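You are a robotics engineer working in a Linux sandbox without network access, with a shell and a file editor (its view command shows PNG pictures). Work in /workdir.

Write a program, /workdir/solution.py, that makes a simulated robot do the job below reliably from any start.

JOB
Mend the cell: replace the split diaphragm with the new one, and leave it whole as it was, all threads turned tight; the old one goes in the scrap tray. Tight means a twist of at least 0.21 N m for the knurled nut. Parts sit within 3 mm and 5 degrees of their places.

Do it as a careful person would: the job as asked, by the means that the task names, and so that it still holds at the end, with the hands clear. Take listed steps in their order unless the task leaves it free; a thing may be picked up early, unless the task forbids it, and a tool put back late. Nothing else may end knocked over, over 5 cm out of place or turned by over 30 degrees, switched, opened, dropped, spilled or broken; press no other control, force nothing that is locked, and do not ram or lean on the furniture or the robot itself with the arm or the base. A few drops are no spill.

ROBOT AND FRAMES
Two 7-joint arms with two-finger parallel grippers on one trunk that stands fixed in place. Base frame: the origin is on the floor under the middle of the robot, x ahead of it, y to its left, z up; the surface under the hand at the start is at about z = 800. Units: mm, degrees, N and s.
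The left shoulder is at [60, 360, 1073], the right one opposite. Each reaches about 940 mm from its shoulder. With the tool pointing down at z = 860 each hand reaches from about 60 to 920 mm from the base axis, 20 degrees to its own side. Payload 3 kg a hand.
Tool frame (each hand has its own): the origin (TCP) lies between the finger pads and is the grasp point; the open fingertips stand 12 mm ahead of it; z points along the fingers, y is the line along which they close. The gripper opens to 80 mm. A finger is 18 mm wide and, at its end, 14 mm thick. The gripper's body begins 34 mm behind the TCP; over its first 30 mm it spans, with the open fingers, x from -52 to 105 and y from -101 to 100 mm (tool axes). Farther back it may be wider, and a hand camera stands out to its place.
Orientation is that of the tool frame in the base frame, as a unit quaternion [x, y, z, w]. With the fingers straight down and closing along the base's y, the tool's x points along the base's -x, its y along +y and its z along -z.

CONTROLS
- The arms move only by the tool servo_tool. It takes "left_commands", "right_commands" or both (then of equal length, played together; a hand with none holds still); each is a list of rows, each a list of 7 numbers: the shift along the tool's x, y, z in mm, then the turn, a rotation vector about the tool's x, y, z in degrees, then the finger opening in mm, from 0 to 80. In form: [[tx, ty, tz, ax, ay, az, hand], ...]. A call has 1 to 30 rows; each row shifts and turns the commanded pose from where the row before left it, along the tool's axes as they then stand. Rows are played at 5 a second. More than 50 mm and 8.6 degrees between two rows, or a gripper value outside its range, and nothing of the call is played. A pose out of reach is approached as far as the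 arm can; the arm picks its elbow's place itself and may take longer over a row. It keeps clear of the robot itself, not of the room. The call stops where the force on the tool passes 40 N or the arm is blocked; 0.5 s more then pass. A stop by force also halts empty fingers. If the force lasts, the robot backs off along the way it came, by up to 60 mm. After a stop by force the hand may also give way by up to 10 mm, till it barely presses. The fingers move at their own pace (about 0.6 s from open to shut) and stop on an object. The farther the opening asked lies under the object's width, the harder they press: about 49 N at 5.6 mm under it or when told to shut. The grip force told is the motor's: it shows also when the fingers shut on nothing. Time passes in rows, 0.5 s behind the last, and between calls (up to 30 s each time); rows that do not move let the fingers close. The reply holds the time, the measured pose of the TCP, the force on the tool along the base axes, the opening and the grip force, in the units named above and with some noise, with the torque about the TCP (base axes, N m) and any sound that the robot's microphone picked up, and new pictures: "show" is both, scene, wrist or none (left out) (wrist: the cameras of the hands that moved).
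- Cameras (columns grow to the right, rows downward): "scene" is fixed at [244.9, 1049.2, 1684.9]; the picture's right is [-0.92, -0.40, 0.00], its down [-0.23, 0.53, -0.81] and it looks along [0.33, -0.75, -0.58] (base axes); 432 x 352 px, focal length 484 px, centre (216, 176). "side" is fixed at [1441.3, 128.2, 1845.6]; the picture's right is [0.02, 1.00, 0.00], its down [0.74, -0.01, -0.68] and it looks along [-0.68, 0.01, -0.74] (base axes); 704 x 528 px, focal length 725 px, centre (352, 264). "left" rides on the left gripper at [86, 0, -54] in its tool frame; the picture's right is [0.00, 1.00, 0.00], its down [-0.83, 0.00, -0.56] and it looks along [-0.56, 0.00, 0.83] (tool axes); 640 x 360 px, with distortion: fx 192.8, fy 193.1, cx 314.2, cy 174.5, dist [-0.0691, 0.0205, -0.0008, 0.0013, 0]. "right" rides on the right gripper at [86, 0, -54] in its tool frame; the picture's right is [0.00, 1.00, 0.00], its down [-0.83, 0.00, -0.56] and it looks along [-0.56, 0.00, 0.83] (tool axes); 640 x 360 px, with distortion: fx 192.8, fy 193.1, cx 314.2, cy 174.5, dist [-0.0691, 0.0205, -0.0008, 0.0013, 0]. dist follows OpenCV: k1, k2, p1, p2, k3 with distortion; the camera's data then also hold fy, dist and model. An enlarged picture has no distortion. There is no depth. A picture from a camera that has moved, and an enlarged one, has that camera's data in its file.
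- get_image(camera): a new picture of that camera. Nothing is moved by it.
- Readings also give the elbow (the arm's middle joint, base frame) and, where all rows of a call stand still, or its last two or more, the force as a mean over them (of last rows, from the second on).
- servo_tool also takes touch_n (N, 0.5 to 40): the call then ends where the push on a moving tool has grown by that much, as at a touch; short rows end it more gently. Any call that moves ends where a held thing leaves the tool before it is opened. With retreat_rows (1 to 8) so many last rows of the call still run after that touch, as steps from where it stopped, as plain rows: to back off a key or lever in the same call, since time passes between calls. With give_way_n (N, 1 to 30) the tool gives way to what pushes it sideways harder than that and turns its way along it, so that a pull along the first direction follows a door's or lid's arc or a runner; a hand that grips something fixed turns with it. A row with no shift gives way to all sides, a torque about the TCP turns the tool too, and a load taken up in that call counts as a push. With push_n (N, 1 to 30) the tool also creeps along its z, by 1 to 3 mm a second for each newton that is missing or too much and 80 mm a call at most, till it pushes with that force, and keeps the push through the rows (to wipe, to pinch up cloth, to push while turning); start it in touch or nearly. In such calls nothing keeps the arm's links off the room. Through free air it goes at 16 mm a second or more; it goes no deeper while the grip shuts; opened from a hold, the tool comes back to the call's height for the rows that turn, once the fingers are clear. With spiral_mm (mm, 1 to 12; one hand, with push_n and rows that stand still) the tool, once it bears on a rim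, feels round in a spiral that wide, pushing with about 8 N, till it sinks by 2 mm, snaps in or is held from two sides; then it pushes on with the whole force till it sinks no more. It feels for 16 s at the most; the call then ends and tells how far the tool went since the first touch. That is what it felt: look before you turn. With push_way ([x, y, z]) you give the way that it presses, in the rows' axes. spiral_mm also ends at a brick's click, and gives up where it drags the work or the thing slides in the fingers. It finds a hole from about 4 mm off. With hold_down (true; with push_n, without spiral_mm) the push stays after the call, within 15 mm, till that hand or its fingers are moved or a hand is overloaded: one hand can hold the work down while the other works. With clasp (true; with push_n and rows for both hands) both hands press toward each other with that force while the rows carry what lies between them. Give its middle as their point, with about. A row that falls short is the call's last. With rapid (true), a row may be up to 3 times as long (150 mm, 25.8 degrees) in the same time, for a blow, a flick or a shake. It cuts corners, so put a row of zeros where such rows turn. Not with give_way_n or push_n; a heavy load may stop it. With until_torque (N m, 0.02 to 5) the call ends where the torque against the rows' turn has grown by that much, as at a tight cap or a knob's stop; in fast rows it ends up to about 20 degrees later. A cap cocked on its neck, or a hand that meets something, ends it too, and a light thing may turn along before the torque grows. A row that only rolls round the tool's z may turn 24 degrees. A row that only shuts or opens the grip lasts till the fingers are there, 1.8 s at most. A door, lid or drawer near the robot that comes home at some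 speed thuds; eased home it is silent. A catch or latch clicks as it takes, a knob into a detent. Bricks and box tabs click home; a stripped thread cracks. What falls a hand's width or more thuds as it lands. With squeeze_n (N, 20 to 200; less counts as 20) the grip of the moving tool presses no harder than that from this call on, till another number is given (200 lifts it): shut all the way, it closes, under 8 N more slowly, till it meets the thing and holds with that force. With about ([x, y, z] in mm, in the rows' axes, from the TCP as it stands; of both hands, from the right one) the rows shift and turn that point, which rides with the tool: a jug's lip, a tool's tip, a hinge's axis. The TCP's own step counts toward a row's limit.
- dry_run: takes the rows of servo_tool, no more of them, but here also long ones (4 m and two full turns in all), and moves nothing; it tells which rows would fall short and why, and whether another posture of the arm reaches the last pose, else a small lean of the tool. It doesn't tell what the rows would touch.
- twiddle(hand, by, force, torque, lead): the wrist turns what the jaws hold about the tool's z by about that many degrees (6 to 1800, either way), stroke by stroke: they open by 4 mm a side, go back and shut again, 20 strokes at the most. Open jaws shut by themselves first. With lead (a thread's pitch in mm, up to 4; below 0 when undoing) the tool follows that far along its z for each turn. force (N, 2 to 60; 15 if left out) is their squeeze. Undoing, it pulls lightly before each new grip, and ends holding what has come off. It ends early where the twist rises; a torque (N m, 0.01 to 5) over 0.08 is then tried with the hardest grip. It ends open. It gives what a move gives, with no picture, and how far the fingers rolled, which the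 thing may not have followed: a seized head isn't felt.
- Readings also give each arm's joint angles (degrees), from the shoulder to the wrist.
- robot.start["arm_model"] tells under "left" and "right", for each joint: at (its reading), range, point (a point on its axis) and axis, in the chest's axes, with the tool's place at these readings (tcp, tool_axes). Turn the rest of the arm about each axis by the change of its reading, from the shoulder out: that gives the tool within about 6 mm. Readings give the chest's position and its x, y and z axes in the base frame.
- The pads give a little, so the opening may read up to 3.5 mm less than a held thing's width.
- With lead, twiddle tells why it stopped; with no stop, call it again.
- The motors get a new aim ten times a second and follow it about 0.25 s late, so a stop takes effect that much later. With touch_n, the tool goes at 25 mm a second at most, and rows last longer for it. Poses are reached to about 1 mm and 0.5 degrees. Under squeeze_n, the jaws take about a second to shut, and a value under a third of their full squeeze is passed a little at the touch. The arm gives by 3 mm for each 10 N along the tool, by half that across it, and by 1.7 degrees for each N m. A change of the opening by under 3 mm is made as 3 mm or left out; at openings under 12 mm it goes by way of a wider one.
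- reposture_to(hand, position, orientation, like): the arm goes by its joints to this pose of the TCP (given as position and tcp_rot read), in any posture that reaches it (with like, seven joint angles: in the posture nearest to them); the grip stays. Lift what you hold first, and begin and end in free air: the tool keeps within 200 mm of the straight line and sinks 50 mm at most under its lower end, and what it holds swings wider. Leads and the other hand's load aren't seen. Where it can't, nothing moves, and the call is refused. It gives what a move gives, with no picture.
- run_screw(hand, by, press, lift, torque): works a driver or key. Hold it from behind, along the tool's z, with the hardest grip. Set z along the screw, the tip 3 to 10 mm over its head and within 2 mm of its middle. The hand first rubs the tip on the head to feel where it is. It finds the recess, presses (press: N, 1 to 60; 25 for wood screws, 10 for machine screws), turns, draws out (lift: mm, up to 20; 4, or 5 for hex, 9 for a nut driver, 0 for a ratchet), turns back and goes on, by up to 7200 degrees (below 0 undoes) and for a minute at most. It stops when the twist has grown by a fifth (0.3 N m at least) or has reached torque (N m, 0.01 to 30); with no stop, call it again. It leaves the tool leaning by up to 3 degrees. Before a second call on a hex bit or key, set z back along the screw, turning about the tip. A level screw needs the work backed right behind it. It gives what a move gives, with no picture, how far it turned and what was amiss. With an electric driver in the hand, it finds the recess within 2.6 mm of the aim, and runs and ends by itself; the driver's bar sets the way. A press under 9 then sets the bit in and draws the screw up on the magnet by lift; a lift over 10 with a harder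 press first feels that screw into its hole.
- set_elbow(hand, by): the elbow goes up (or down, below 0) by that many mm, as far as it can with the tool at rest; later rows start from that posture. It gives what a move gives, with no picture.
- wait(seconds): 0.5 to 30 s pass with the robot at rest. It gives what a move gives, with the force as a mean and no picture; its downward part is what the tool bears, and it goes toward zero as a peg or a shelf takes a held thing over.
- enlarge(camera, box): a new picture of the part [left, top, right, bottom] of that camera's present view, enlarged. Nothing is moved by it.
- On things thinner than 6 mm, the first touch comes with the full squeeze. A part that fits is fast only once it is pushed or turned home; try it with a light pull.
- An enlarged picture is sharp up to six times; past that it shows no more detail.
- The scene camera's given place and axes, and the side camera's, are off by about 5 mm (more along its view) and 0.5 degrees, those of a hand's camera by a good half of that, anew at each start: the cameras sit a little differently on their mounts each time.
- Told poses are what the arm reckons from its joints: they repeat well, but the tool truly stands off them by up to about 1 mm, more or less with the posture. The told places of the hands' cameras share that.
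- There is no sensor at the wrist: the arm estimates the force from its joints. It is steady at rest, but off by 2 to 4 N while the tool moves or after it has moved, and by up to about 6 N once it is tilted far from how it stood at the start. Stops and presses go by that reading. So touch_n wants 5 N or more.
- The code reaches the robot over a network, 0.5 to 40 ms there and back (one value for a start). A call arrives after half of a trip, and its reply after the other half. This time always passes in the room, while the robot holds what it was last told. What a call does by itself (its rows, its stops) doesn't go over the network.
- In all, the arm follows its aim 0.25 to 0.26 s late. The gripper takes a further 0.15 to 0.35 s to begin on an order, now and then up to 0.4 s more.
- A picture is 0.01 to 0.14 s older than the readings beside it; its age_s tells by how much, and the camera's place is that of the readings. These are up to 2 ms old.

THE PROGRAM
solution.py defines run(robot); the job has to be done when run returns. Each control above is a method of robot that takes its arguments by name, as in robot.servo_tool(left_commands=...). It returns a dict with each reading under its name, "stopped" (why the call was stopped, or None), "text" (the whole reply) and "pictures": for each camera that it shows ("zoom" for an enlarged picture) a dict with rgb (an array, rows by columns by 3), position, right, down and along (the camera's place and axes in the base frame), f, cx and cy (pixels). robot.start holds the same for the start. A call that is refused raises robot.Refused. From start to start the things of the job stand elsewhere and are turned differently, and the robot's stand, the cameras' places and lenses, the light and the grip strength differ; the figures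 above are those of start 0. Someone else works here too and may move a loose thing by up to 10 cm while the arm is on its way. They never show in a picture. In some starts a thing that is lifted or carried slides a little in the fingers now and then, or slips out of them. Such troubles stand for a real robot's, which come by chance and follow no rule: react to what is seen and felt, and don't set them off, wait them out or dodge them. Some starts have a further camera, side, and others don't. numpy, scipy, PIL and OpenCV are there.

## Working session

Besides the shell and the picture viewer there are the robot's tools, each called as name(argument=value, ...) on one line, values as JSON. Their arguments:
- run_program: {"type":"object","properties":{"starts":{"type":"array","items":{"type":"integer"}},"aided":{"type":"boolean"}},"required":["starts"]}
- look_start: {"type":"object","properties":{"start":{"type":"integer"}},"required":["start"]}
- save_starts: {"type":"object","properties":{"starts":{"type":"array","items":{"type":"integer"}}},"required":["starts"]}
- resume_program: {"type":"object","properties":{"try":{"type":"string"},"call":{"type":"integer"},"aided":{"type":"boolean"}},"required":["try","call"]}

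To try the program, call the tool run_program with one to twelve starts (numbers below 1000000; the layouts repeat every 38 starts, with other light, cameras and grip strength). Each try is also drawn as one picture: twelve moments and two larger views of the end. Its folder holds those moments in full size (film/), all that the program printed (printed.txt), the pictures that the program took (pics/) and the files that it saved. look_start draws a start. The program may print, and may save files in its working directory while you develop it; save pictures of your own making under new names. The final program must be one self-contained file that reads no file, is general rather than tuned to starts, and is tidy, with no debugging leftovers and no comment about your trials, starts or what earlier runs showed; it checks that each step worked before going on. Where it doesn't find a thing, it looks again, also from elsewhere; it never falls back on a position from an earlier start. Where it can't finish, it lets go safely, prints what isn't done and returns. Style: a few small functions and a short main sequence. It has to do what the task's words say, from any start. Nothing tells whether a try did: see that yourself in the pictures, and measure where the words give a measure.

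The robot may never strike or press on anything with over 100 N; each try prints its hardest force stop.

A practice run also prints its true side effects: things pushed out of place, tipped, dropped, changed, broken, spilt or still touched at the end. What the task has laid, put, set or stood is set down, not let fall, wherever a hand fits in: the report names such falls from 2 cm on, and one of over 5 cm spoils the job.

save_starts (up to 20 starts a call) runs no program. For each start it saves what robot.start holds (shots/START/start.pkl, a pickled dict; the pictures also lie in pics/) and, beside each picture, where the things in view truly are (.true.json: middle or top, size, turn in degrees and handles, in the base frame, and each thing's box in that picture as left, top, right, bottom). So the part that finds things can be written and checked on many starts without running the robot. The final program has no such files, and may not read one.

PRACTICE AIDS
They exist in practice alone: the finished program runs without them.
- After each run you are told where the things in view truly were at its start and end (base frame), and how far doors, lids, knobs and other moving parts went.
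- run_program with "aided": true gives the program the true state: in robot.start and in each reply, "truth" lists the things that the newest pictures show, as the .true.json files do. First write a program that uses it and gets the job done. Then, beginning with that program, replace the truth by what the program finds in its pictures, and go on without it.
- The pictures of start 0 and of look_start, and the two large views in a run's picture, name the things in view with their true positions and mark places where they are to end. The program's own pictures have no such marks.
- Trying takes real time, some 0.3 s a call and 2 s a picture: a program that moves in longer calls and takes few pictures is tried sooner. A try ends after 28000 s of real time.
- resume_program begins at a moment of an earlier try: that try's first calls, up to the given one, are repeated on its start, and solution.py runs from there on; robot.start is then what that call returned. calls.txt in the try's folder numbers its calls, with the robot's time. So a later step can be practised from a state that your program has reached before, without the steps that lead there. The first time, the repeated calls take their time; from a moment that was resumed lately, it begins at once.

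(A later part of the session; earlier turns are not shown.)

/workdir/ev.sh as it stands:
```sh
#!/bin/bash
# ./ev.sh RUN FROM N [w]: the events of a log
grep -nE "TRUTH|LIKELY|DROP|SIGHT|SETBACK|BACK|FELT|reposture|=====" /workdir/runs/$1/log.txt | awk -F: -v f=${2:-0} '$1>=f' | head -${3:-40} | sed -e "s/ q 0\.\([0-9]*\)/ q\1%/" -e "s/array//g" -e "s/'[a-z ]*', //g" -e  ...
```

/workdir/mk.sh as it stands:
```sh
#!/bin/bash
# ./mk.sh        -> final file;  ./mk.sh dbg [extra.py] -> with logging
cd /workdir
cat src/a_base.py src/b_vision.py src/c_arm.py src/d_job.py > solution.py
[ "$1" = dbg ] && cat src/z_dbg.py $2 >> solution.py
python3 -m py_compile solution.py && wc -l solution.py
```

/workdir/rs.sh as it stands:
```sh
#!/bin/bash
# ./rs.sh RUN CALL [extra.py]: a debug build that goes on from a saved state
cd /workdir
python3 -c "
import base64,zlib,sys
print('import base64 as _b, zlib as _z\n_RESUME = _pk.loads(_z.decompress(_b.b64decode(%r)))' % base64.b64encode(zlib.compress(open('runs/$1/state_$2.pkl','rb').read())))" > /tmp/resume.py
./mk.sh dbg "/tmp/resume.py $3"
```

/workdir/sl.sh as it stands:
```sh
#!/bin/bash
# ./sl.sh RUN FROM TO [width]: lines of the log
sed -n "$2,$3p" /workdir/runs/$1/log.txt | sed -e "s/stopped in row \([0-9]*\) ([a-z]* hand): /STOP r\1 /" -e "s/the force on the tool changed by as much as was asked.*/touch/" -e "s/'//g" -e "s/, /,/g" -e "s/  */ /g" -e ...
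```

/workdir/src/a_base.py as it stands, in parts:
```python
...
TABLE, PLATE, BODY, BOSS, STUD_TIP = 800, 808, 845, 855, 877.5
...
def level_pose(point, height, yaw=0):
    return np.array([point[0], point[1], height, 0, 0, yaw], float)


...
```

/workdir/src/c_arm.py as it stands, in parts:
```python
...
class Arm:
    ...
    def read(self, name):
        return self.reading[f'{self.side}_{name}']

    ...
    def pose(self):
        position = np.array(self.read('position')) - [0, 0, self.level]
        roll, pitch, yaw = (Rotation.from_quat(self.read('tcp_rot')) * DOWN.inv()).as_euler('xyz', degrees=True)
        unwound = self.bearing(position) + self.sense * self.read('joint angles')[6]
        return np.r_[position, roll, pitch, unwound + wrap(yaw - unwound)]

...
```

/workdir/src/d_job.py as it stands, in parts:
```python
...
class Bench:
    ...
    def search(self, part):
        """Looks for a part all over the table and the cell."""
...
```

```bash
cd /workdir && ./sl.sh 027_start400 205 345 250
```

```text
 396.9 ===== fit the new diaphragm call 201
 400.4 #202 l 13 {rapid: True} p [683.5,109.1,874.3] F [0.6,0.6,-0.3] o 62.8 0.1 j [28,35,-8,98,6,48,86] 
 401.4 #203 l 1 {} p [682.4,108.4,874.6] F [0.4,1.1,0.2] o 67.6 0.1 j [29,35,-8,98,6,47,86] 
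 401.4 SIGHT #204 new diaphragm 1 near [683.44 108.03 810.95] -> OK mid [683.54 108.18 805.63] tilt [ 1. -161.] yaw 243 q88% e7 [(new diaph,[683.0,108.0,805.0],0)]
 404.2 #205 l 11 {touch_n: 8} p [683.3,108.5,826.8] F [-0.1,0.0,0.7] o 67.6 0.1 j [28,40,-7,98,7,43,86] 
 405.4 #206 l 3 {touch_n: 8} p [683.3,108.4,818.5] F [0.8,0.7,0.0] o 67.6 0.1 j [28,41,-7,98,7,42,85] 
 406.3 #207 l 2 {touch_n: 8} p [683.7,107.6,814.1] F [0.3,0.8,-1.6] o 67.6 0.0 j [28,42,-7,97,7,42,85] 
 408.1 #208 l 1 {squeeze_n: 45} p [683.6,107.7,814.1] F [0.3,0.1,-1.5] o 44.9 9.0 j [28,42,-7,97,7,42,85] 
 408.6 #209 l 9 {touch_n: 20} p [683.6,108.0,815.1] F [0.4,0.4,-2.1] o 45.1 3.6 j [28,42,-7,97,7,42,85] STOP r1 the held thing left the tool; the commanded pose is now the 
 409.8 #210 l 1 {} p [683.6,108.0,815.0] F [0.4,0.3,-1.9] o 63.0 0.0 j [28,42,-7,97,7,42,85] 
 409.8 SETBACK the new diaphragm does not come free
 412.0 #211 l 7 {} p [683.8,108.2,874.6] F [-0.6,-0.3,0.5] o 63.0 0.2 j [29,35,-8,98,6,47,86] 
 412.9 #212 l 1 {} p [683.8,108.1,874.6] F [-0.6,-0.2,0.5] o 68.0 0.1 j [29,35,-8,98,6,47,86] 
 412.9 SIGHT #213 new diaphragm 1 near [683.6 108.2 811.13] -> OK mid [683.7 108.32 805.44] tilt [ 0. -141.] yaw 243 q90% e7 [(new diaph,[684.0,108.0,805.0],0)]
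 415.7 #214 l 11 {touch_n: 8} p [684.2,107.8,826.3] F [1.2,0.0,0.0] o 68.0 0.0 j [28,40,-7,98,7,42,86] 
 416.9 #215 l 3 {touch_n: 8} p [683.6,108.4,818.6] F [1.6,0.6,-1.6] o 68.0 0.1 j [28,41,-7,98,7,42,86] 
 417.8 #216 l 2 {touch_n: 8} p [683.4,108.7,813.8] F [0.5,0.8,-0.8] o 68.0 0.1 j [28,42,-7,98,7,41,86] 
 418.9 #217 l 1 {squeeze_n: 45} p [683.4,108.7,814.0] F [0.6,0.8,-0.7] o 43.9 4.2 j [28,41,-7,98,7,41,86] 
 421.3 #218 l 9 {touch_n: 20} p [683.0,108.7,848.9] F [0.7,-1.3,-1.0] o 43.9 4.3 j [29,38,-8,98,7,44,86] 
 424.9 #219 l 15 {rapid: True} p [748.7,233.2,896.7] F [1.0,-1.2,-1.1] o 43.9 4.1 j [10,38,0,90,0,52,12] 
 424.9 SIGHT #220 new diaphragm 1 near [747.86 233.1 893. ] -> OK mid [748.25 233.36 888.15] tilt [ 1. 113.] yaw 2 q85% e7 [(new diaph,[748.0,233.0,888.0],0)]
 426.4 #221 l 4 {touch_n: 8} p [749.3,233.3,883.8] F [1.1,1.4,-0.8] o 43.9 4.2 j [9,38,1,91,0,50,12] 
 427.5 #222 l 3 {touch_n: 8} p [748.0,232.8,875.1] F [0.1,-0.2,0.2] o 43.9 4.4 j [9,39,1,91,0,49,12] 
 428.5 #223 l 2 {touch_n: 8} p [747.6,233.3,871.1] F [-0.1,0.6,-0.5] o 43.9 4.3 j [9,39,1,91,0,49,12] 
 430.3 #224 l 10 {touch_n: 8} p [748.8,233.4,866.6] F [1.3,1.7,0.7] o 43.9 4.8 j [9,40,1,91,0,48,12] STOP r6 touch
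 432.7 #225 l 10 {touch_n: 25} p [748.8,233.3,866.1] F [0.7,1.8,3.0] o 44.7 7.7 j [10,40,1,91,0,48,12] STOP r9 touch
 434.6 #226 l 7 {touch_n: 32} p [747.6,233.0,895.5] F [2.7,0.4,-2.3] o 43.9 3.7 j [9,37,1,91,0,51,12] 
 434.6 SETBACK the new diaphragm does not go home
 436.4 #227 l 6 {} p [747.6,233.1,895.3] F [2.7,0.4,-2.1] o 43.9 4.2 j [9,37,1,91,0,51,12] 
 436.4 SIGHT #228 new diaphragm 1 near [747.86 233.1 893. ] -> OK mid [746.34 232.93 889.49] tilt [ 1. 170.] yaw 1 q84% e7 [(new diaph,[746.0,233.0,890.0],1)]
 438.1 #229 l 5 {touch_n: 8} p [749.3,233.6,880.1] F [0.1,-0.5,1.5] o 43.9 3.9 j [9,38,1,92,0,49,12] 
 439.2 #230 l 3 {touch_n: 8} p [748.6,232.9,872.6] F [1.1,-0.2,-0.4] o 43.9 4.2 j [9,39,1,92,0,48,12] 
 440.2 #231 l 2 {touch_n: 8} p [749.3,233.7,868.4] F [0.3,0.4,0.2] o 43.9 4.3 j [9,40,1,92,0,48,12] 
 441.7 #232 l 10 {touch_n: 8} p [749.8,233.7,866.6] F [0.1,0.4,0.7] o 44.1 4.2 j [9,40,1,92,0,48,12] STOP r5 touch
 444.0 #233 l 11 {touch_n: 25} p [750.8,235.4,866.9] F [-0.7,1.7,3.2] o 39.7 17.5 j [9,40,1,91,0,48,12] STOP r9 touch
 445.9 #234 l 7 {touch_n: 32} p [749.6,233.0,891.8] F [0.5,1.0,-0.6] o 43.7 0.0 j [9,38,1,91,0,50,12] 
 445.9 SETBACK the new diaphragm slipped out of the fingers
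 447.1 #235 l 1 {} p [749.6,233.0,891.8] F [0.6,1.1,-0.4] o 79.6 0.1 j [9,38,1,91,0,50,12] 
 447.8 #236 r 1 {} p [379.0,-504.3,1128.2] F [0.2,1.3,1.2] o 80.0 0.0 j [-3,-40,-18,145,-11,74,-14] 
 450.9 #237 l 13 {} p [649.8,234.1,1099.9] F [0.7,0.5,-0.8] o 79.6 0.1 j [10,8,2,103,0,68,12] 
 450.9 TRUTH [(new diaph,[749.0,237.0,856.0],11),(split dia,[813.0,45.0,809.0],0)]
 450.9 LIKELY #238 new diaphragm [array([741.86,236.1 ,860.5 ]),array([1007.36, 2.1 , 805.5 ]),array([771.86,236.1 ,860.5 ])]
 454.0 #239 l 10 {rapid: True} p [742.3,236.0,990.4] F [0.7,0.3,-0.3] o 79.6 0.0 j [12,30,-2,88,1,62,44] 
 456.6 #241 l 10 {rapid: True} p [741.4,235.8,990.9] F [-0.3,0.6,-0.4] o 79.6 0.1 j [1,30,12,89,-7,62,-41] 
 456.6 SIGHT #242 new diaphragm 2 near [741.86 236.1 862. ] -> OK mid [748.92 236.76 855.81] tilt [ 13. -109.] yaw 241 q88% e10 rival 28 9.5 [(new diaph,[749.0,237.0,856.0],11)]
 467.2 #243 l 9 {} p [747.3,237.5,926.2] F [-0.2,-0.1,0.3] o 79.6 0.0 j [-2,32,13,98,-1,43,-40] 
 468.4 #244 l 1 {} p [747.2,237.5,926.3] F [-0.2,-0.1,0.2] o 67.6 0.1 j [-2,32,13,98,-1,43,-40] 
 468.4 SIGHT #245 new diaphragm 1 near [749.31 237.91 861.18] -> OK mid [748.91 236.91 855.69] tilt [ 12. -113.] yaw 241 q69% e6 [(new diaph,[749.0,237.0,856.0],11)]
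 471.2 #246 l 11 {touch_n: 8} p [747.6,237.6,878.3] F [-0.5,1.2,0.7] o 67.6 0.0 j [-2,36,12,99,-1,38,-40] 
 472.3 #247 l 3 {touch_n: 8} p [747.5,237.9,869.7] F [0.4,0.9,-0.1] o 67.6 0.1 j [-2,37,12,99,-2,37,-40] 
 473.2 #248 l 2 {touch_n: 8} p [748.1,238.5,865.3] F [1.7,0.4,-0.5] o 67.6 0.2 j [-2,38,12,98,-2,37,-40] 
 474.4 #249 l 1 {squeeze_n: 45} p [746.3,235.6,865.6] F [-1.7,-2.3,-1.6] o 46.0 5.8 j [-2,38,12,99,-2,37,-40] 
 476.7 #250 l 9 {touch_n: 20} p [747.7,238.1,900.8] F [-0.8,-0.1,-2.0] o 45.4 3.3 j [-2,34,13,99,-1,40,-40] 
 481.9 #251 l 22 {} p [501.0,-0.9,856.6] F [-0.2,0.6,0.2] o 45.4 3.0 j [23,22,16,126,-11,30,7] 
 483.9 #252 l 7 {touch_n: 6} p [501.1,-1.2,830.2] F [1.2,1.4,-2.1] o 45.4 2.9 j [24,26,14,125,-13,27,9] 
 486.0 #253 l 8 {touch_n: 6} p [501.5,-0.6,815.6] F [0.2,0.7,0.1] o 45.4 3.5 j [24,28,14,125,-13,25,9] 
 487.1 #254 l 1 {} p [501.4,-0.6,815.7] F [-0.4,1.2,-0.6] o 63.2 0.1 j [25,28,13,125,-14,25,10] 
 489.3 #255 l 8 {} p [500.7,-0.1,875.7] F [0.6,1.3,-3.2] o 63.2 0.2 j [23,20,16,126,-10,32,7] 
 490.4 #256 l 1 {} p [500.7,-0.1,875.6] F [0.5,1.3,-3.2] o 80.0 0.1 j [23,20,16,126,-10,32,7] 
 491.1 #257 r 1 {} p [379.0,-504.3,1128.2] F [0.9,0.5,1.2] o 80.0 0.0 j [-3,-40,-18,145,-11,74,-14] 
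 494.3 #258 l 13 {rapid: True} p [403.0,3.8,1101.4] F [0.9,0.1,-0.9] o 80.0 0.0 j [22,-11,23,126,5,65,42] 
 494.3 TRUTH [(new diaph,[500.0,0.0,805.0],0),(split dia,[813.0,45.0,809.0],0)]
 494.3 LIKELY #259 new diaphragm [array([497.36, 0.6 ,805.5 ]),array([945.86,312.6 ,805.5 ]),array([692.36,204.6 ,860.5 ])]
 495.6 #260 set_elbow l p [403.0,3.8,1101.4] F [1.0,0.1,-0.9] j [22,-11,23,126,5,65,42]
 498.6 #261 l 12 {} p [498.1,0.9,935.8] F [-1.0,2.4,-0.1] o 80.0 0.0 j [20,14,20,123,-7,44,50] 
 501.4 #263 l 11 {rapid: True} p [497.8,0.7,935.9] F [0.4,2.2,-0.3] o 80.0 0.1 j [10,15,30,123,-11,45,-37] 
 501.4 SIGHT #264 new diaphragm 2 near [497.36 0.6 807. ] -> OK mid [500.26 -0.23 806.05] tilt [ 1. 152.] yaw 192 q97% e11 rival 165 8.1 [(new diaph,[500.0,0.0,805.0],0)]
 510.2 #265 set_elbow l p [497.7,0.7,935.9] F [0.4,2.2,-0.3] j [10,15,30,123,-11,45,-37]
 512.5 #266 l 9 {rapid: True} p [499.9,-0.2,874.7] F [1.8,0.5,0.3] o 80.0 0.0 j [17,22,22,123,-13,38,9] 
 513.6 #267 l 1 {} p [499.9,-0.4,875.0] F [0.5,0.5,0.0] o 68.0 0.0 j [17,22,22,123,-13,38,9] 
 513.6 SIGHT #268 new diaphragm 1 near [500.37 -0.29 811.54] -> OK mid [500.18 -0.09 805.7 ] tilt [ 1. 149.] yaw 192 q96% e8 [(new diaph,[500.0,0.0,805.0],0)]
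 516.5 #269 l 11 {touch_n: 8} p [499.6,-0.5,826.5] F [-0.2,1.9,0.0] o 68.0 0.0 j [19,28,19,122,-17,32,12] 
 517.6 #270 l 3 {touch_n: 8} p [500.3,0.5,818.6] F [0.9,1.7,-0.1] o 68.0 0.1 j [20,29,19,122,-18,32,12] 
 518.5 #271 l 2 {touch_n: 8} p [500.5,-0.6,814.7] F [1.4,0.6,-0.2] o 68.0 0.0 j [20,29,19,122,-18,31,12] 
 520.7 #272 l 1 {squeeze_n: 45} p [500.5,-0.6,814.9] F [1.2,0.4,0.6] o 46.2 2.5 j [20,29,19,122,-18,31,12] 
 521.2 #273 l 9 {touch_n: 20} p [500.4,-0.5,815.7] F [0.9,0.5,0.8] o 44.3 4.6 j [20,29,19,122,-18,31,12] STOP r1 the held thing left the tool; the commanded pose is now the 
 522.3 #274 l 1 {} p [500.4,-0.4,815.6] F [0.9,0.3,0.8] o 63.2 0.1 j [20,29,19,122,-18,31,12] 
 522.3 SETBACK the new diaphragm does not come free
 524.5 #275 l 7 {} p [500.6,-0.6,874.9] F [0.5,-0.4,1.0] o 63.2 0.1 j [17,22,22,123,-13,38,9] 
 525.6 #276 l 1 {} p [500.6,-0.6,875.0] F [0.4,-0.5,0.9] o 68.2 0.1 j [17,22,22,123,-13,38,9] 
 525.6 SIGHT #277 new diaphragm 1 near [500.26 -0.14 811.19] -> OK mid [500.23 -0.38 805.24] tilt [ 1. 130.] yaw 192 q96% e8 [(new diaph,[500.0,0.0,805.0],0)]
 528.4 #278 l 11 {touch_n: 8} p [500.0,-0.3,826.3] F [0.9,0.2,-0.7] o 68.2 0.0 j [19,28,19,122,-17,32,12] 
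 529.5 #279 l 3 {touch_n: 8} p [500.3,-0.8,817.9] F [0.3,0.9,0.2] o 68.2 0.1 j [20,29,19,122,-17,32,12] 
 530.5 #280 l 2 {touch_n: 8} p [500.0,-0.1,814.7] F [1.1,-0.4,1.2] o 68.2 0.0 j [20,29,18,122,-18,31,12] 
 531.8 #281 l 1 {squeeze_n: 45} p [500.1,-0.2,814.7] F [1.1,0.1,3.4] o 44.3 4.0 j [20,29,18,122,-18,31,12] 
 534.2 #282 l 9 {touch_n: 20} p [500.8,-0.5,849.4] F [0.3,0.6,-2.7] o 44.3 3.4 j [18,25,20,123,-15,35,10] 
 535.1 #283 set_elbow l p [500.8,-0.6,849.3] F [0.4,0.7,-2.9] j [18,25,20,123,-15,35,10]
 540.2 #284 l 23 {} p [746.1,234.0,897.1] F [-0.6,1.0,0.5] o 44.3 3.2 j [4,37,7,91,-6,52,15] 
 540.2 SIGHT #285 new diaphragm 1 near [747.86 233.1 893. ] -> OK mid [746. 234.19 888.42] tilt [ 1. -179.] yaw 2 q87% e7 [(new diaph,[746.0,234.0,888.0],0)]
 541.7 #286 l 4 {touch_n: 8} p [747.2,233.6,882.9] F [-0.5,1.6,0.1] o 44.3 3.4 j [4,38,7,92,-6,49,16] 
 542.8 #287 l 3 {touch_n: 8} p [747.9,233.1,875.7] F [-1.5,2.2,0.7] o 44.3 3.5 j [4,39,7,92,-6,48,16] 
 543.8 #288 l 2 {touch_n: 8} p [747.2,232.5,870.4] F [0.5,1.2,-0.4] o 44.3 3.4 j [5,39,7,92,-6,48,16] 
 545.1 #289 l 10 {touch_n: 8} p [747.5,232.5,869.1] F [1.0,0.6,-0.8] o 44.3 3.5 j [5,40,7,92,-6,48,16] STOP r4 touch
 547.3 #290 l 11 {touch_n: 25} p [747.7,233.1,857.2] F [0.2,0.5,-0.2] o 52.1 0.2 j [5,41,7,92,-6,47,16] STOP r9 the force on the tool passed its limit at 40 N (the readings 
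 547.3 SETBACK the new diaphragm slipped out of the fingers
 548.2 #291 l 1 {} p [747.7,233.1,857.2] F [0.1,0.5,-0.2] o 79.8 0.1 j [5,41,7,92,-6,47,16] 
 549.0 #292 r 1 {} p [379.0,-504.3,1128.2] F [0.4,-0.3,-1.1] o 80.0 0.0 j [-3,-40,-18,145,-11,74,-14] 
 552.3 #293 l 14 {} p [647.4,233.1,1099.9] F [-0.6,0.0,0.8] o 79.8 0.2 j [4,8,9,104,-1,68,13] 
 552.3 TRUTH [(new diaph,[747.0,233.0,852.0],0),(split dia,[813.0,45.0,809.0],0)]
 552.3 LIKELY #294 new diaphragm [array([738.86,231.6 ,860.5 ]),array([1005.86, 0.6 , 805.5 ]),array([756.86,483.6 ,805.5 ])]
 555.4 #295 l 10 {rapid: True} p [739.2,232.0,990.2] F [0.9,0.7,0.2] o 79.8 0.0 j [7,30,4,89,-2,62,46] 
 558.2 #297 l 11 {rapid: True} p [739.0,231.5,992.2] F [-0.7,1.5,1.0] o 79.8 0.0 j [-4,30,18,89,-10,62,-39] 
 558.2 SIGHT #298 new diaphragm 2 near [738.86 231.6 862. ] -> OK mid [747.33 232.94 852.84] tilt [ 1. 131.] yaw 302 q90% e11 rival 174 9.9 [(new diaph,[747.0,233.0,852.0],0)]
 567.8 #299 l 8 {} p [748.1,233.1,905.0] F [0.9,-1.1,-1.4] o 79.8 0.1 j [-3,38,16,90,-12,54,-38] 
 569.1 #300 l 1 {} p [748.1,233.2,905.0] F [0.9,-1.1,-1.3] o 0.0 34.2 j [-3,38,16,90,-12,54,-38] 
 571.1 #301 l 7 {touch_n: 6} p [747.9,233.2,877.8] F [0.4,0.4,-0.2] o 0.0 33.7 j [-2,40,16,90,-13,51,-38] 
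 573.0 #302 l 8 {touch_n: 6} p [748.0,233.3,870.3] F [1.1,0.0,-0.4] o 0.0 34.6 j [-2,41,15,90,-13,50,-38] STOP r7 touch
 574.0 #303 l 2 {} p [748.0,233.1,905.4] F [1.0,1.2,-2.1] o 0.0 33.7 j [-3,38,16,90,-12,54,-38] 
 574.0 FELT [747.86 233.1 858. ] 0.00 [747.4 232.86 858.34 -0.18 1.13 301.66]
 574.0 SIGHT #304 new diaphragm 1 near [747.4 232.86 858.34] -> OK mid [747.44 233.01 852.23] tilt [ 1. 131.] yaw 302 q80% e7 [(new diaph,[747.0,233.0,852.0],0)]
 574.0 ===== fit the flange call 304
 577.2 #305 l 12 {} p [756.8,483.0,884.8] F [0.5,1.8,0.6] o 0.0 33.5 j [-12,40,3,88,-2,52,-11] 
 578.6 #306 l 1 {} p [756.8,482.9,884.7] F [0.6,1.8,0.5] o 62.4 0.0 j [-12,40,3,88,-2,52,-11] 
 578.6 SIGHT #307 flange 1 near [756.78 482.73 821.35] -> OK mid [756.32 482.65 810.7 ] tilt [ 0. -98.] yaw -1 q71% e13 [(clamp fla,[770.0,483.0,810.0],0)]
 581.5 #308 l 11 {touch_n: 8} p [756.8,482.9,837.2] F [0.1,0.3,-1.8] o 62.4 0.1 j [-12,44,3,88,-2,48,-11] 
 582.6 #309 l 3 {touch_n: 8} p [756.6,482.9,827.9] F [-0.3,1.4,0.6] o 62.4 0.2 j [-12,45,2,88,-2,47,-11] 
 583.6 #310 l 2 {touch_n: 8} p [756.5,483.0,824.7] F [0.1,0.3,0.1] o 62.4 0.1 j [-12,46,2,88,-2,47,-11] 
 584.7 #311 l 1 {squeeze_n: 45} p [756.4,483.0,824.7] F [-0.2,0.5,0.0] o 47.5 36.6 j [-12,46,2,88,-2,47,-11] 
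 587.0 #312 l 9 {touch_n: 20} p [756.7,482.7,859.6] F [0.8,0.1,-4.9] o 47.5 36.1 j [-12,42,3,88,-2,50,-11] 
 591.0 #313 l 17 {} p [747.3,233.4,916.8] F [1.0,0.2,-3.0] o 47.5 36.4 j [6,36,6,90,-4,54,14] 
 591.0 SIGHT #314 flange 1 near [747.86 233.1 914. ] -> OK mid [747.09 233.52 902.59] tilt [ 0. -53.] yaw 2 q73% e14 [(clamp fla,[761.0,234.0,903.0],0)]
 592.2 #315 l 2 {touch_n: 8} p [747.5,232.6,915.8] F [0.9,0.9,-2.9] o 47.5 36.3 j [6,36,6,90,-4,54,14] 
 593.4 #316 l 3 {touch_n: 8} p [747.9,232.6,908.6] F [1.0,0.2,-1.3] o 47.5 36.7 j [6,37,5,90,-4,54,14] 
 594.3 #317 l 2 {touch_n: 8} p [748.0,234.1,903.6] F [0.2,0.1,-2.1] o 47.5 36.3 j [6,37,5,90,-4,53,14] 
 597.6 #318 l 15 {touch_n: 8} p [748.3,233.2,882.8] F [0.6,1.3,-0.7] o 47.5 36.2 j [6,39,5,90,-4,51,14] STOP r14 touch
 598.8 #319 l 1 {} p [748.3,233.2,882.8] F [0.3,1.5,-0.3] o 57.5 0.0 j [6,39,5,90,-4,51,14] 
 600.3 #320 l 5 {} p [747.7,233.7,942.2] F [2.0,0.0,-2.1] o 57.5 0.1 j [6,34,6,89,-4,57,13] 
 600.3 SIGHT #321 flange 1 near [747.86 233.1 879. ] -> OK mid [748.27 233.08 868.72] tilt [ 0. 167.] yaw 3 q54% e10 [(clamp fla,[762.0,234.0,869.0],0)]
 600.3 ===== screw a nut on call 321
 603.3 #322 l 11 {} p [647.7,373.8,884.6] F [0.6,1.6,-1.1] o 57.5 0.0 j [-4,22,3,119,-2,39,-4] 
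 604.3 #323 l 1 {} p [647.7,373.7,884.7] F [0.6,1.6,-1.2] o 41.6 0.1 j [-4,22,3,119,-2,39,-4] 
 604.3 SIGHT #324 nut 1 near [647.65 373.39 819.99] -> OK mid [647.48 373.17 810.18] tilt [ 0. -159.] yaw -11 q85% e9 [(knurled n,[648.0,373.0,810.0],0)]
 607.1 #325 l 11 {touch_n: 8} p [647.6,373.8,836.2] F [0.8,1.1,0.0] o 41.6 0.1 j [-4,27,3,119,-3,34,-4] 
 608.2 #326 l 3 {touch_n: 8} p [647.6,373.7,827.7] F [-0.1,1.4,-1.0] o 41.6 0.1 j [-4,28,3,119,-3,33,-4] 
 609.2 #327 l 2 {touch_n: 8} p [647.2,372.2,823.5] F [0.0,1.3,-0.4] o 41.6 0.0 j [-4,29,3,119,-3,32,-4] 
 610.3 #328 l 1 {squeeze_n: 45} p [647.3,372.1,823.6] F [-0.1,0.9,-0.2] o 27.3 37.7 j [-4,29,3,119,-3,32,-4] 
 612.7 #329 l 9 {touch_n: 20} p [647.5,372.8,858.8] F [0.1,0.7,-3.4] o 27.3 37.7 j [-4,24,3,119,-2,36,-4] 
 613.9 #330 l 16 {rapid: True} p [647.2,372.2,921.5] F [1.3,1.1,-0.9] o 18.5 0.1 j [-4,18,3,119,-2,44,-4] STOP r3 the held thing left the tool; the commanded pose is now the 
 613.9 SETBACK the nut slipped out of the fingers
 615.2 #331 l 1 {} p [647.3,372.1,921.7] F [1.3,1.0,-0.8] o 79.8 0.0 j [-4,18,3,119,-2,44,-4] 
 615.9 #332 r 1 {} p [379.0,-504.2,1128.2] F [0.0,0.2,0.7] o 80.0 0.1 j [-3,-40,-18,145,-11,74,-14] 
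```

```bash
cd /workdir && cat > ins.py <<'E'
import re,sys,glob,numpy as np
for f in sorted(glob.glob('/workdir/runs/%s*/log.txt'%sys.argv[1])):
    log=open(f).read()
    for part in log.split('===== ')[1:]:
        if not part.startswith('fit the new'): continue
        L=part.split('\n')
        for i,l in enumerate(L):
            m=re.search(r'SIGHT.*new diaphragm 1 near \[([^\]]*)\]',l)
            if m and abs(float(m.group(1).split()[2])-893)<.01:
                c=np.array(m.group(1).split(),float); out=[]
                mid=np.array(re.search(r'mid \[([^\]]*)\]',l).group(1).split(),float)
                prev=[re.search(r' p \[([^\]]*)\]',x) for x in L[:i]]; prev=np.array([x for x in prev if x][-1].group(1).split(','),float)
                off=mid-prev
                for x in L[i+3:i+7]:
                    r=re.search(r"(\{.*\}) p \[([^\]]*)\].* o ([\d.]+) ([-\d.]+) j",x)
                    if not r or 'touch' not in r.group(1) or '32' in r.group(1): break
                    p=np.array(r.group(2).split(','),float); out.append('(%4.1f %4.1f %.1f o%s g%s)'%(*(p+off-c)[:2],p[2],r.group(3),r.group(4)))
                print(f.split('/')[-2],'dz%.1f'%off[2],' '.join(out),'FAIL' if any('SETBACK' in x for x in L[i+3:i+8]) else '')
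E
python3 ins.py 02
```

```text
020_start103 dz-9.8 ( 0.2 -0.2 872.4 o45.2 g3.6) 
020_start65 dz-10.1 ( 0.2  0.2 872.4 o45.5 g3.7) 
020_start65 dz-11.2 (-3.7 245.8 823.7 o51.5 g0.1) (-3.9 245.7 812.8 o51.5 g0.0) 
020_start67 dz-9.7 ( 0.4  0.0 871.9 o45.7 g3.0) 
020_start67 dz-16.1 (-2.5 248.6 823.1 o51.5 g0.1) (-2.1 249.0 812.7 o51.5 g0.2) 
020_start70 dz-10.4 ( 0.2  0.0 872.8 o44.4 g4.3) 
020_start70 dz-13.0 (-166.0 58.8 824.2 o51.6 g0.1) (-165.3 58.3 812.8 o51.6 g0.0) 
020_start74 dz-9.6 ( 0.7  0.8 872.3 o43.4 g4.6) 
020_start74 dz-8.0 (-4.2 243.7 823.3 o51.1 g0.0) (-3.8 243.5 813.1 o51.1 g0.1) 
020_start85 dz-10.7 ( 0.2 -0.7 874.0 o45.6 g3.4) 
020_start85 dz-11.4 (-2.9 247.0 824.3 o51.6 g0.0) (-3.0 246.7 812.5 o51.4 g0.0) 
020_start86 dz-9.9 (-0.6  0.3 872.1 o45.7 g3.0) 
020_start86 dz-8.4 ( 0.2 -0.7 870.5 o53.4 g7.9) 
020_start89 dz-9.6 ( 0.2 -0.7 871.5 o45.8 g2.8) 
020_start95 dz-9.7 ( 0.4  0.2 872.6 o43.9 g5.0) 
020_start96 dz-9.3 ( 0.3 -0.4 871.1 o45.4 g3.3) 
021_start67 dz-9.9 (-0.2 -0.3 872.5 o45.7 g3.2) ( 0.1  0.1 869.5 o45.7 g3.4) ( 1.1 -0.1 857.5 o46.4 g6.6) 
022_start12 dz-10.7 (-0.1 -0.4 873.0 o45.9 g2.8) ( 0.9 -0.1 862.9 o46.2 g4.8) 
023_start1 dz-11.2 (-0.2  0.1 873.7 o44.0 g3.3) ( 0.9  0.2 867.3 o44.2 g4.7) ( 1.8 -1.5 859.0 o53.6 g44.2) 
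023_start10 dz-9.6  FAIL
023_start10 dz-7.9 (-159.5 -20.3 823.6 o45.4 g3.9) (-159.2 -20.5 812.3 o45.4 g4.2) 
023_start10 dz-10.4 (-0.0  0.0 872.9 o43.4 g5.0) ( 0.5 -0.2 866.3 o43.5 g5.8) ( 0.4 -0.1 866.2 o43.7 g6.3) FAIL
023_start10 dz-5.5 (-160.3 -19.7 817.6 o43.5 g5.3) (-159.7 -19.6 812.2 o43.4 g4.8) 
023_start14 dz-8.7 (19.1 170.1 822.5 o45.8 g3.7) (19.5 169.8 813.1 o45.8 g4.1) 
023_start14 dz-9.5 ( 0.0 -0.4 871.8 o45.8 g3.1) ( 0.4  0.5 868.3 o45.8 g3.3) ( 0.9 -0.6 859.9 o46.1 g6.1) 
023_start17 dz-9.3 (-0.1 -0.5 871.9 o43.7 g3.4) ( 0.0 -0.6 866.7 o44.2 g4.7) ( 0.8 -0.4 867.2 o43.4 g33.8) FAIL
023_start20 dz-9.9 (-0.0  0.2 873.1 o45.9 g4.2) ( 0.6  0.8 869.7 o45.6 g3.6) ( 1.1  1.3 859.1 o49.0 g15.9) 
023_start27 dz-6.4  FAIL
023_start27 dz-9.4 (-0.8  0.2 871.6 o45.8 g3.5) (-0.0 -0.1 860.8 o46.0 g8.5) 
023_start29 dz-9.7 ( 0.1 -0.1 871.7 o45.6 g3.1) ( 0.4 -0.2 868.8 o45.6 g3.0) ( 0.8 -0.5 857.7 o45.9 g5.6) 
023_start3 dz-10.2 ( 0.2  0.1 872.7 o44.0 g4.8) ( 0.6  0.1 870.5 o44.0 g5.2) ( 1.5 -0.0 868.0 o43.4 g32.9) FAIL
023_start3 dz-13.4 ( 0.0 -0.2 876.5 o45.6 g3.5) ( 0.6 -0.4 866.3 o45.9 g5.5) 
023_start34 dz-8.3 (-0.7 -0.7 871.0 o45.8 g3.0) ( 0.1 -0.7 866.7 o45.8 g2.8) ( 1.7 -0.4 857.3 o47.5 g11.8) 
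023_start9 dz-9.9 ( 0.4 -0.0 873.1 o45.8 g3.4) ( 0.8  0.2 860.7 o52.1 g35.3) 
027_start380 dz-10.4 (-0.3 -0.0 873.0 o45.8 g2.7) ( 0.2 -0.5 865.9 o46.0 g2.6) ( 1.7 -1.1 857.4 o48.9 g20.7) 
027_start382 dz-9.8 (-0.1 -0.6 872.8 o45.6 g3.6) ( 0.4 -0.4 865.3 o45.9 g5.1) ( 0.7 -0.4 857.5 o46.5 g8.4) 
027_start387 dz-11.4 ( 0.2 -0.5 873.4 o45.8 g3.6) ( 0.6  0.4 867.0 o45.8 g3.7) ( 0.9 -0.2 859.0 o46.8 g9.9) 
027_start388 dz-8.7 (-0.2  0.3 871.5 o43.9 g4.2) (-0.1  0.4 869.2 o43.9 g4.8) ( 0.4 -1.6 857.7 o46.1 g9.3) 
027_start389 dz-9.6 (-0.0  0.1 871.6 o45.4 g2.8) (-0.0  0.1 869.2 o45.4 g3.1) ( 0.5 -0.5 857.5 o46.1 g8.6) 
027_start399 dz-11.5 ( 0.0  0.4 873.7 o44.0 g5.4) ( 0.6 -0.5 868.3 o44.0 g5.6) ( 0.6 -1.0 859.1 o45.5 g18.1) 
027_start400 dz-8.6 (-0.7  0.4 871.1 o43.9 g4.3) ( 0.5  0.5 866.6 o43.9 g4.8) ( 0.5  0.4 866.1 o44.7 g7.7) FAIL
027_start400 dz-5.8 ( 0.2  0.4 868.4 o43.9 g4.3) ( 0.7  0.4 866.6 o44.1 g4.2) ( 1.7  2.1 866.9 o39.7 g17.5) FAIL
027_start400 dz-8.7 (-0.8 -0.4 870.4 o44.3 g3.4) (-0.5 -0.4 869.1 o44.3 g3.5) (-0.3  0.2 857.2 o52.1 g0.2) FAIL
027_start413 dz-9.7 ( 0.0 -0.1 872.0 o45.5 g3.6) ( 0.4  0.1 865.9 o45.6 g3.6) ( 0.8  0.4 857.7 o46.7 g9.4) 
027_start417 dz-7.5 ( 0.2  0.2 870.1 o45.1 g2.6) ( 0.2  0.1 865.9 o45.4 g3.3) ( 1.1  0.4 857.2 o52.4 g37.2) 
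```

```bash
cd /workdir && for f in runs/02[0-7]*/log.txt; do awk -v f=$f '/=====/{s=$0} /touch_n.: 25/{ if (s !~ /diaphragm/) print substr(f,6,12), substr(s,14,16), substr($0,1,75), (index($0,"touch")>0? substr($0,length($0)-60):"") }' $f; done | cut -c1-130 | head -40; ls runs/026_start400/pics | tr '\n' ' ' | sed 's/[0-9]*_[a-z]*.json //g'
```

```text
000_left.png 000_right.png 000_scene.png 000_side.png 004_left.png 006_zoom.png 009_zoom.png 011_zoom.png 014_zoom.png 026_left.png 027_left.png 031_zoom.png 033_zoom.png 040_left.png 043_zoom.png 045_zoom.png 096_zoom.png 102_zoom.png 148_zoom.png 154_zoom.png 198_zoom.png 203_zoom.png 206_zoom.png 217_left.png 219_zoom.png 221_zoom.png 225_zoom.png 227_zoom.png 229_zoom.png 231_zoom.png 234_left.png 236_zoom.png 238_zoom.png 240_zoom.png 242_zoom.png 245_zoom.png 247_zoom.png 249_left.png 251_zoom.png 253_zoom.png 256_zoom.png 258_zoom.png 260_zoom.png 262_zoom.png 264_left.png 266_zoom.png 269_zoom.png 271_zoom.png 273_zoom.png 275_zoom.png 277_zoom.png 280_left.png 283_zoom.png 285_zoom.png 287_zoom.png 289_zoom.png 291_zoom.png 294_zoom.png 296_left.png 299_zoom.png 301_zoom.png 306_zoom.png 308_zoom.png 311_zoom.png 313_zoom.png 321_zoom.png 339_left.png 342_zoom.png 345_zoom.png 348_zoom.png 351_zoom.png 355_zoom.png 365_zoom.png 370_zoom.png 373_zoom.png 381_left.png 383_zoom.png 388_zoom.png 390_left.png 393_zoom.png 400_zoom.png 409_zoom.png 415_zoom.png 418_zoom.png 425_zoom.png 432_zoom.png 436_zoom.png 443_zoom.png 451_zoom.png 491_zoom.png 495_zoom.png 502_zoom.png 511_zoom.png 549_zoom.png 553_zoom.png 562_zoom.png 570_zoom.png 605_zoom.png 
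```

View /workdir/runs/026_start400/film.png

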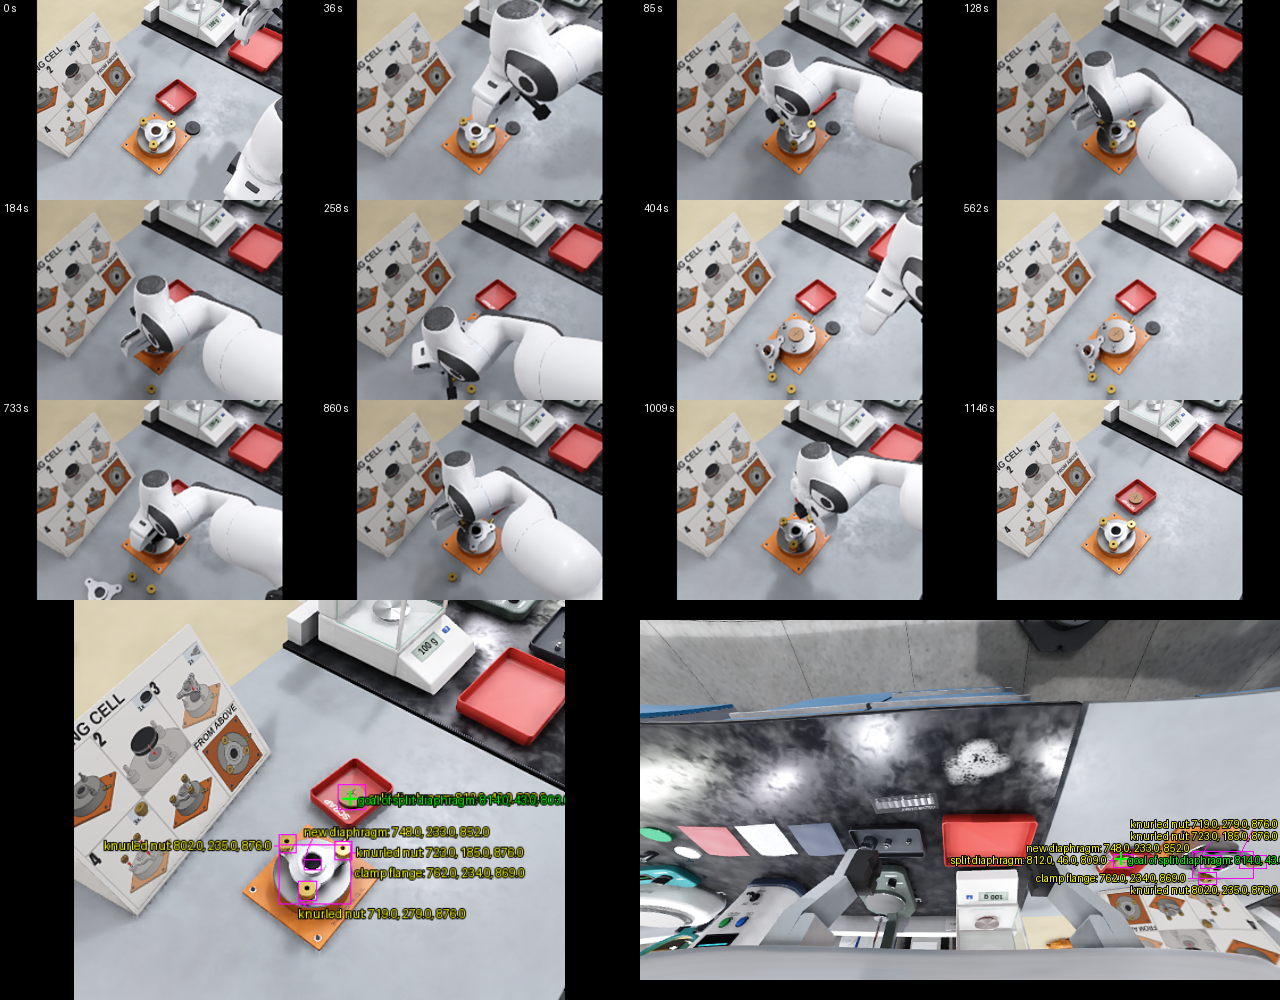

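```bash
cd /workdir && sed -n 195,300p runs/026_start400/calls.txt | awk '{printf "%s:%s:%s ",$1,$2,substr($4,1,5)}'; echo; ./ev.sh 027_start400 | grep =====; cat exp_stop.py exp_drop.py; cat off.py vw2.py
```

```text
195:404.0:servo 196:404.0:get_i 197:407.5:servo 198:407.5:enlar 199:410.1:servo 200:410.1:enlar 201:416.7:servo 202:416.7:enlar 203:419.5:servo 204:419.5:enlar 205:426.3:servo 206:426.4:enlar 207:428.9:servo 208:428.9:enlar 209:435.9:servo 210:435.9:get_i 211:438.9:servo 212:439.0:enlar 213:441.7:servo 214:441.8:enlar 215:448.9:servo 216:448.9:enlar 217:451.4:servo 218:451.5:enlar 219:458.5:servo 220:458.5:enlar 221:461.1:servo 222:461.1:enlar 223:469.1:servo 224:469.1:get_i 225:472.4:servo 226:472.4:enlar 227:475.0:servo 228:475.0:enlar 229:482.0:servo 230:482.0:enlar 231:484.6:servo 232:484.6:enlar 233:491.5:servo 234:491.6:enlar 235:494.1:servo 236:494.1:enlar 237:502.8:servo 238:502.8:get_i 239:504.6:set_e 240:508.9:servo 241:509.0:enlar 242:511.7:servo 243:511.8:enlar 244:518.8:servo 245:518.8:enlar 246:521.5:servo 247:521.6:enlar 248:528.8:servo 249:528.9:enlar 250:531.6:servo 251:531.7:enlar 252:540.2:servo 253:540.3:get_i 254:543.6:servo 255:548.2:servo 256:548.2:enlar 257:551.0:servo 258:551.0:enlar 259:556.7:set_e 260:561.7:servo 261:566.9:servo 262:566.9:enlar 263:569.5:servo 264:569.5:enlar 265:575.1:set_e 266:577.9:servo 267:577.9:enlar 268:580.7:servo 269:580.7:enlar 270:586.3:set_e 271:588.4:servo 272:590.2:servo 273:592.2:servo 274:595.0:servo 275:596.1:servo 276:596.2:enlar 277:599.0:servo 278:600.2:servo 279:601.1:servo 280:602.3:servo 281:604.6:servo 282:605.6:set_e 283:613.0:servo 284:613.7:servo 285:615.7:servo 286:617.6:servo 287:618.6:servo 288:620.7:servo 289:621.9:servo 290:622.6:servo 291:623.6:set_e 292:626.8:servo 293:626.8:get_i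 294:628.1:set_e 295:631.9:servo 296:631.9:enlar 297:632.8:set_e 298:635.3:servo 299:635.4:enlar 300:641.0:set_e 
1: 0 ===== find the cell call None
17: 30 ===== find the tray and the new diaphragm call 17
34: 66 ===== undo a nut call 36
72: 153 ===== lay the nut aside call 73
80: 164 ===== undo a nut call 80
117: 242 ===== lay the nut aside call 116
126: 253 ===== undo a nut call 124
163: 331 ===== lay the nut aside call 160
171: 343 ===== lift the flange off call 167
187: 367 ===== scrap the split diaphragm call 182
205: 396 ===== fit the new diaphragm call 201

_plan1 = _plan
def _plan(bench):
    for name, step in _plan1(bench):
        yield name, step
        if name == 'fit the new diaphragm': return

# experiment: let go of things on purpose, to practise the recovery
COUNTS = dict(nut=3, flange=2, cup=3)
def _drop(bench, part, rng, on_cell, pitch=0):
    arm = bench.holder(part)
    angle = rng.uniform(70, 250)
    place = bench.cell[:3] + (rng.uniform(30, 100) if on_cell else rng.uniform(100, 170)) * heading(angle)
    pose = arm.within_reach(level_pose(place, rng.uniform(905, 935) + 30 * bool(pitch), arm.bearing(place) + (-135 if pitch else rng.uniform(-30, 30))) + [0, 0, 0, 0, pitch, 0])
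    bench.travel(arm, pose)
    arm.load, arm.gap = None, part.width + 6
    part.pose, part.lost = level_pose(pose, TABLE + part.height, pose[5] - arm.grip[5]), True
    _log('DROP', part.name, 'at', pose[:3] - np.r_[bench.cell[:2], 0])
    arm.move(pose + np.r_[75 * heading(rng.uniform(110, 250)), 0, 0, 0], step=25)
def _trials(bench, part, top, count, rng, tip=False):
    for k in range(count):
        def back(): bench.fetch(part, top, [bench.left]); _, seen = bench.hover(bench.left, bench.parking(part)); _log('BACK', part.name, seen, bench.left.grip)
        yield 'get it', back
        yield 'drop %s %d' % (part.name, k), partial(_drop, bench, part, rng, k % 2, 48 * (tip and k % 2 == 0))
    if count: yield 'get it', back
_plan0 = _plan
def _plan(bench):
    rng = np.random.default_rng(int(bench.right.aim[0] * 1000 + bench.left.grey.sum() * 77))
    steps = _plan0(bench)
    for k, (name, step) in enumerate(steps):
        if k == 3:
            yield from _trials(bench, bench.nuts[0], level_pose(bench.studs()[0], NUT_LOOSE), COUNTS['nut'], rng)
            if not COUNTS['cup']: yield name, step; return
        if name == 'lift the flange off': yield from _trials(bench, bench.flange, bench.seat(FLANGE_SEAT), COUNTS['flange'], rng)
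        if name == 'fit the new diaphragm':
            yield from _trials(bench, bench.new, bench.seat(DIAPHRAGM_SEAT), COUNTS['cup'], rng, True)
            yield name, step; return
        yield name, step
import pickle,sys,numpy as np
np.set_printoptions(suppress=True, precision=2, linewidth=220)
exec(''.join(open('/workdir/src/'+f).read() for f in ('a_base.py','b_vision.py')))
def load(run):
    V=pickle.load(open(f'/workdir/runs/{run}/views.pkl','rb'))
    for v in V: v['view']=View({**v['pic'],'rgb':cv2.imdecode(v['jpg'],1)},v['mount'],v['grey'])
    return V
def draw(view,edges,name=None):
    im=np.ascontiguousarray(view.picture['rgb'][...,::-1]).copy()
    for p in view.project(edges[:,0]): cv2.circle(im,(int(round(p[0]*16)),int(round(p[1]*16))),16,(0,255,0),-1,cv2.LINE_AA,4)
    if name: cv2.imwrite(name,im)
    return im
# python3 vw2.py RUN:n RUN:n ... : montage of saved views, plain
exec(open('/workdir/off.py').read())
ims=[]; cache={}
for a in sys.argv[1:]:
    run,n=a.split(':')
    if run not in cache: cache={run:load(run)}
    for v in cache[run]:
        if v['n']==int(n):
            im=cv2.resize(np.ascontiguousarray(v['view'].picture['rgb'][...,::-1]),(640,360)); cv2.putText(im,a,(5,20),0,0.6,(0,255,255),2); ims.append(im)
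c=min(len(ims),2 if len(ims)<5 else 3)
while len(ims)%c: ims.append(ims[0]*0)
cv2.imwrite('/tmp/m.png',np.vstack([np.hstack(ims[i:i+c]) for i in range(0,len(ims),c)]))
```

```bash
cd /workdir && cat > exp_lost.py <<'E'

_plan2 = plan
def plan(bench):
    for k, (name, step) in enumerate(_plan2(bench)):
        if k == 0:
            for a in bench.arms:
                a.reading = a.robot.r.start; a.aim = a.pose()
            p = bench.flange; p.lost = True; p.pose = level_pose(bench.left.aim, TABLE + p.height, p.pose[5])
        yield name, step
        return
E
./rs.sh 027_start400 167 exp_lost.py
```

```text
1386 solution.py
```

resume_program(try="026_start400", call=192, aided=true)

```text
start 400: the program ran to its end; ended at 2238 s after 778 calls; force stops 0; side effects: none; picture: runs/028_start400/film.png
truly, at the start (base frame, mm): new diaphragm middle [683.0, 108.0, 805.0], turned 130.0 degrees; clamp flange middle [761.0, 234.0, 869.0], turned -88.0 degrees; knurled nut middle [802.0, 235.0, 876.0], turned -88.0 degrees; knurled nut middle [723.0, 185.0, 876.0], turned -88.0 degrees; knurled nut middle [719.0, 279.0, 876.0], turned -88.0 degrees; split diaphragm middle [748.0, 233.0, 852.0], turned -88.0 degrees; scrap tray top [813.0, 44.0, 803.0], turned -6.0 degrees; scrap tray middle [813.0, 44.0, 815.0], turned -6.0 degrees
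truly, at the end (base frame, mm): new diaphragm middle [683.0, 108.0, 805.0], turned 130.0 degrees; clamp flange middle [797.0, 331.0, 828.0], turned -71.0 degrees; knurled nut middle [647.0, 373.0, 810.0], turned -126.0 degrees; knurled nut middle [656.0, 443.0, 810.0], turned -98.0 degrees; knurled nut middle [718.0, 383.0, 810.0], turned -160.0 degrees; split diaphragm middle [748.0, 233.0, 852.0], turned -88.0 degrees; scrap tray top [813.0, 44.0, 803.0], turned -6.0 degrees
truly, parts that move: lab balance tare button slides from 0 (shut) to 2 (open) mm: -0 at the start, -0 to -0 on the way, -0 at the end; lab balance side door slides from 0 (shut) to 108 (open) mm: 0 at the start, 0 to 0 on the way, 0 at the end
A try to lift the flange off failed: the flange is nowhere to be seen.
A try to lift the flange off failed: the flange is nowhere to be seen.
A try to lift the flange off failed: the flange is nowhere to be seen.
A try to lift the flange off failed: the flange is nowhere to be seen.
A try to lift the flange off failed: the flange is nowhere to be seen.
A try to lift the flange off failed: the flange is nowhere to be seen.
A try to lift the flange off failed: the flange is nowhere to be seen.
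Not done: lift the flange off, and all steps after it.
```

```bash
cd /workdir && ./ev.sh 028_start400 1 34 | cut -c1-200
```

```text
1: 0 ===== lift the flange off call 167
6: 400 TRUTH [[797,331,828],34]
7: 400 LIKELY #172 flange [[674,116,810],[683,255,865],[701,345,810]]
10: 406 SIGHT #176 flange 2 near [674 116 817] -> NONE mid [681 113 811] tilt [9 -19] yaw -23 q25% e7 rival 42 0 []
13: 417 SIGHT #180 flange 2 near [683 255 872] -> NONE mid [694 243 859] tilt [6 -83] yaw 4 q24% e6 rival 39 5 []
16: 427 SIGHT #184 flange 2 near [701 345 817] -> NONE mid [714 335 827] tilt [21 88] yaw -20 q20% e5 rival 40 2 []
18: 435 TRUTH [[797,331,828],34]
19: 435 LIKELY #186 flange [[677,210,865],[720,119,810],[699,189,865]]
22: 441 SIGHT #190 flange 2 near [677 210 872] -> NONE mid [691 230 864] tilt [38 174] yaw 67 q17% e5 rival 7 4 []
25: 451 SIGHT #194 flange 2 near [720 119 817] -> NONE mid [733 119 810] tilt [9 40] yaw -57 q16% e4 rival 39 3 []
28: 462 SIGHT #198 flange 2 near [699 189 872] -> NONE mid [680 198 877] tilt [23 53] yaw 12 q15% e4 rival 12 4 []
30: 470 TRUTH [[797,331,828],34]
31: 470 LIKELY #200 flange [[740,179,865],[692,105,810],[743,299,865]]
34: 476 SIGHT #204 flange 2 near [740 179 872] -> NONE mid [751 185 848] tilt [18 48] yaw -35 q18% e5 rival 14 4 []
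37: 486 SIGHT #208 flange 2 near [692 105 817] -> NONE mid [681 112 812] tilt [7 -66] yaw -27 q24% e6 rival 39 0 []
41: 496 SIGHT #213 flange 2 near [743 299 872] -> NONE mid [733 287 856] tilt [45 97] yaw 38 q20% e5 rival 13 3 []
43: 503 TRUTH [[797,331,828],34]
44: 503 LIKELY #215 flange [[704,269,865],[680,351,810],[749,362,810]]
47: 510 SIGHT #219 flange 2 near [704 269 872] -> NONE mid [698 250 852] tilt [11 -73] yaw 3 q22% e6 rival 39 4 []
50: 520 SIGHT #223 flange 2 near [680 351 817] -> NONE mid [681 355 827] tilt [17 62] yaw 19 q15% e4 rival 40 3 []
53: 530 SIGHT #227 flange 2 near [749 362 817] -> NONE mid [747 359 812] tilt [13 -115] yaw -11 q12% e3 rival 26 2 []
55: 538 TRUTH [[797,331,828],34]
56: 538 LIKELY #229 flange [[948,204,810],[978,182,810],[978,140,810]]
60: 547 SIGHT #234 flange 2 near [948 204 817] -> NONE mid [941 224 824] tilt [37 -159] yaw -44 q18% e5 rival 1 3 []
63: 557 SIGHT #238 flange 2 near [978 182 817] -> NONE mid [989 172 836] tilt [25 -118] yaw -15 q17% e5 rival 24 2 []
67: 568 SIGHT #243 flange 2 near [978 140 817] -> NONE mid [994 134 831] tilt [12 -48] yaw -27 q15% e4 rival 38 2 []
69: 577 TRUTH [[797,331,828],34]
70: 577 LIKELY #245 flange [[777,-212,810],[825,257,810],[702,299,865]]
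74: 587 SIGHT #250 flange 2 near [777 -212 817] -> NONE mid [770 -222 840] tilt [32 98] yaw 4 q10% e3 rival 7 1 []
79: 606 SIGHT #256 flange 2 near [825 257 817] -> NONE mid [847 270 831] tilt [15 -31] yaw -18 q10% e3 rival 40 0 []
82: 615 SIGHT #260 flange 2 near [702 299 872] -> NONE mid [715 306 883] tilt [22 117] yaw -37 q18% e5 rival 39 4 []
84: 622 TRUTH [[797,331,828],34]
85: 622 LIKELY #262 flange [[722,339,810],[717,203,865],[738,111,810]]
88: 629 SIGHT #266 flange 2 near [722 339 817] -> NONE mid [714 335 834] tilt [22 95] yaw -19 q20% e5 rival 25 3 []
```

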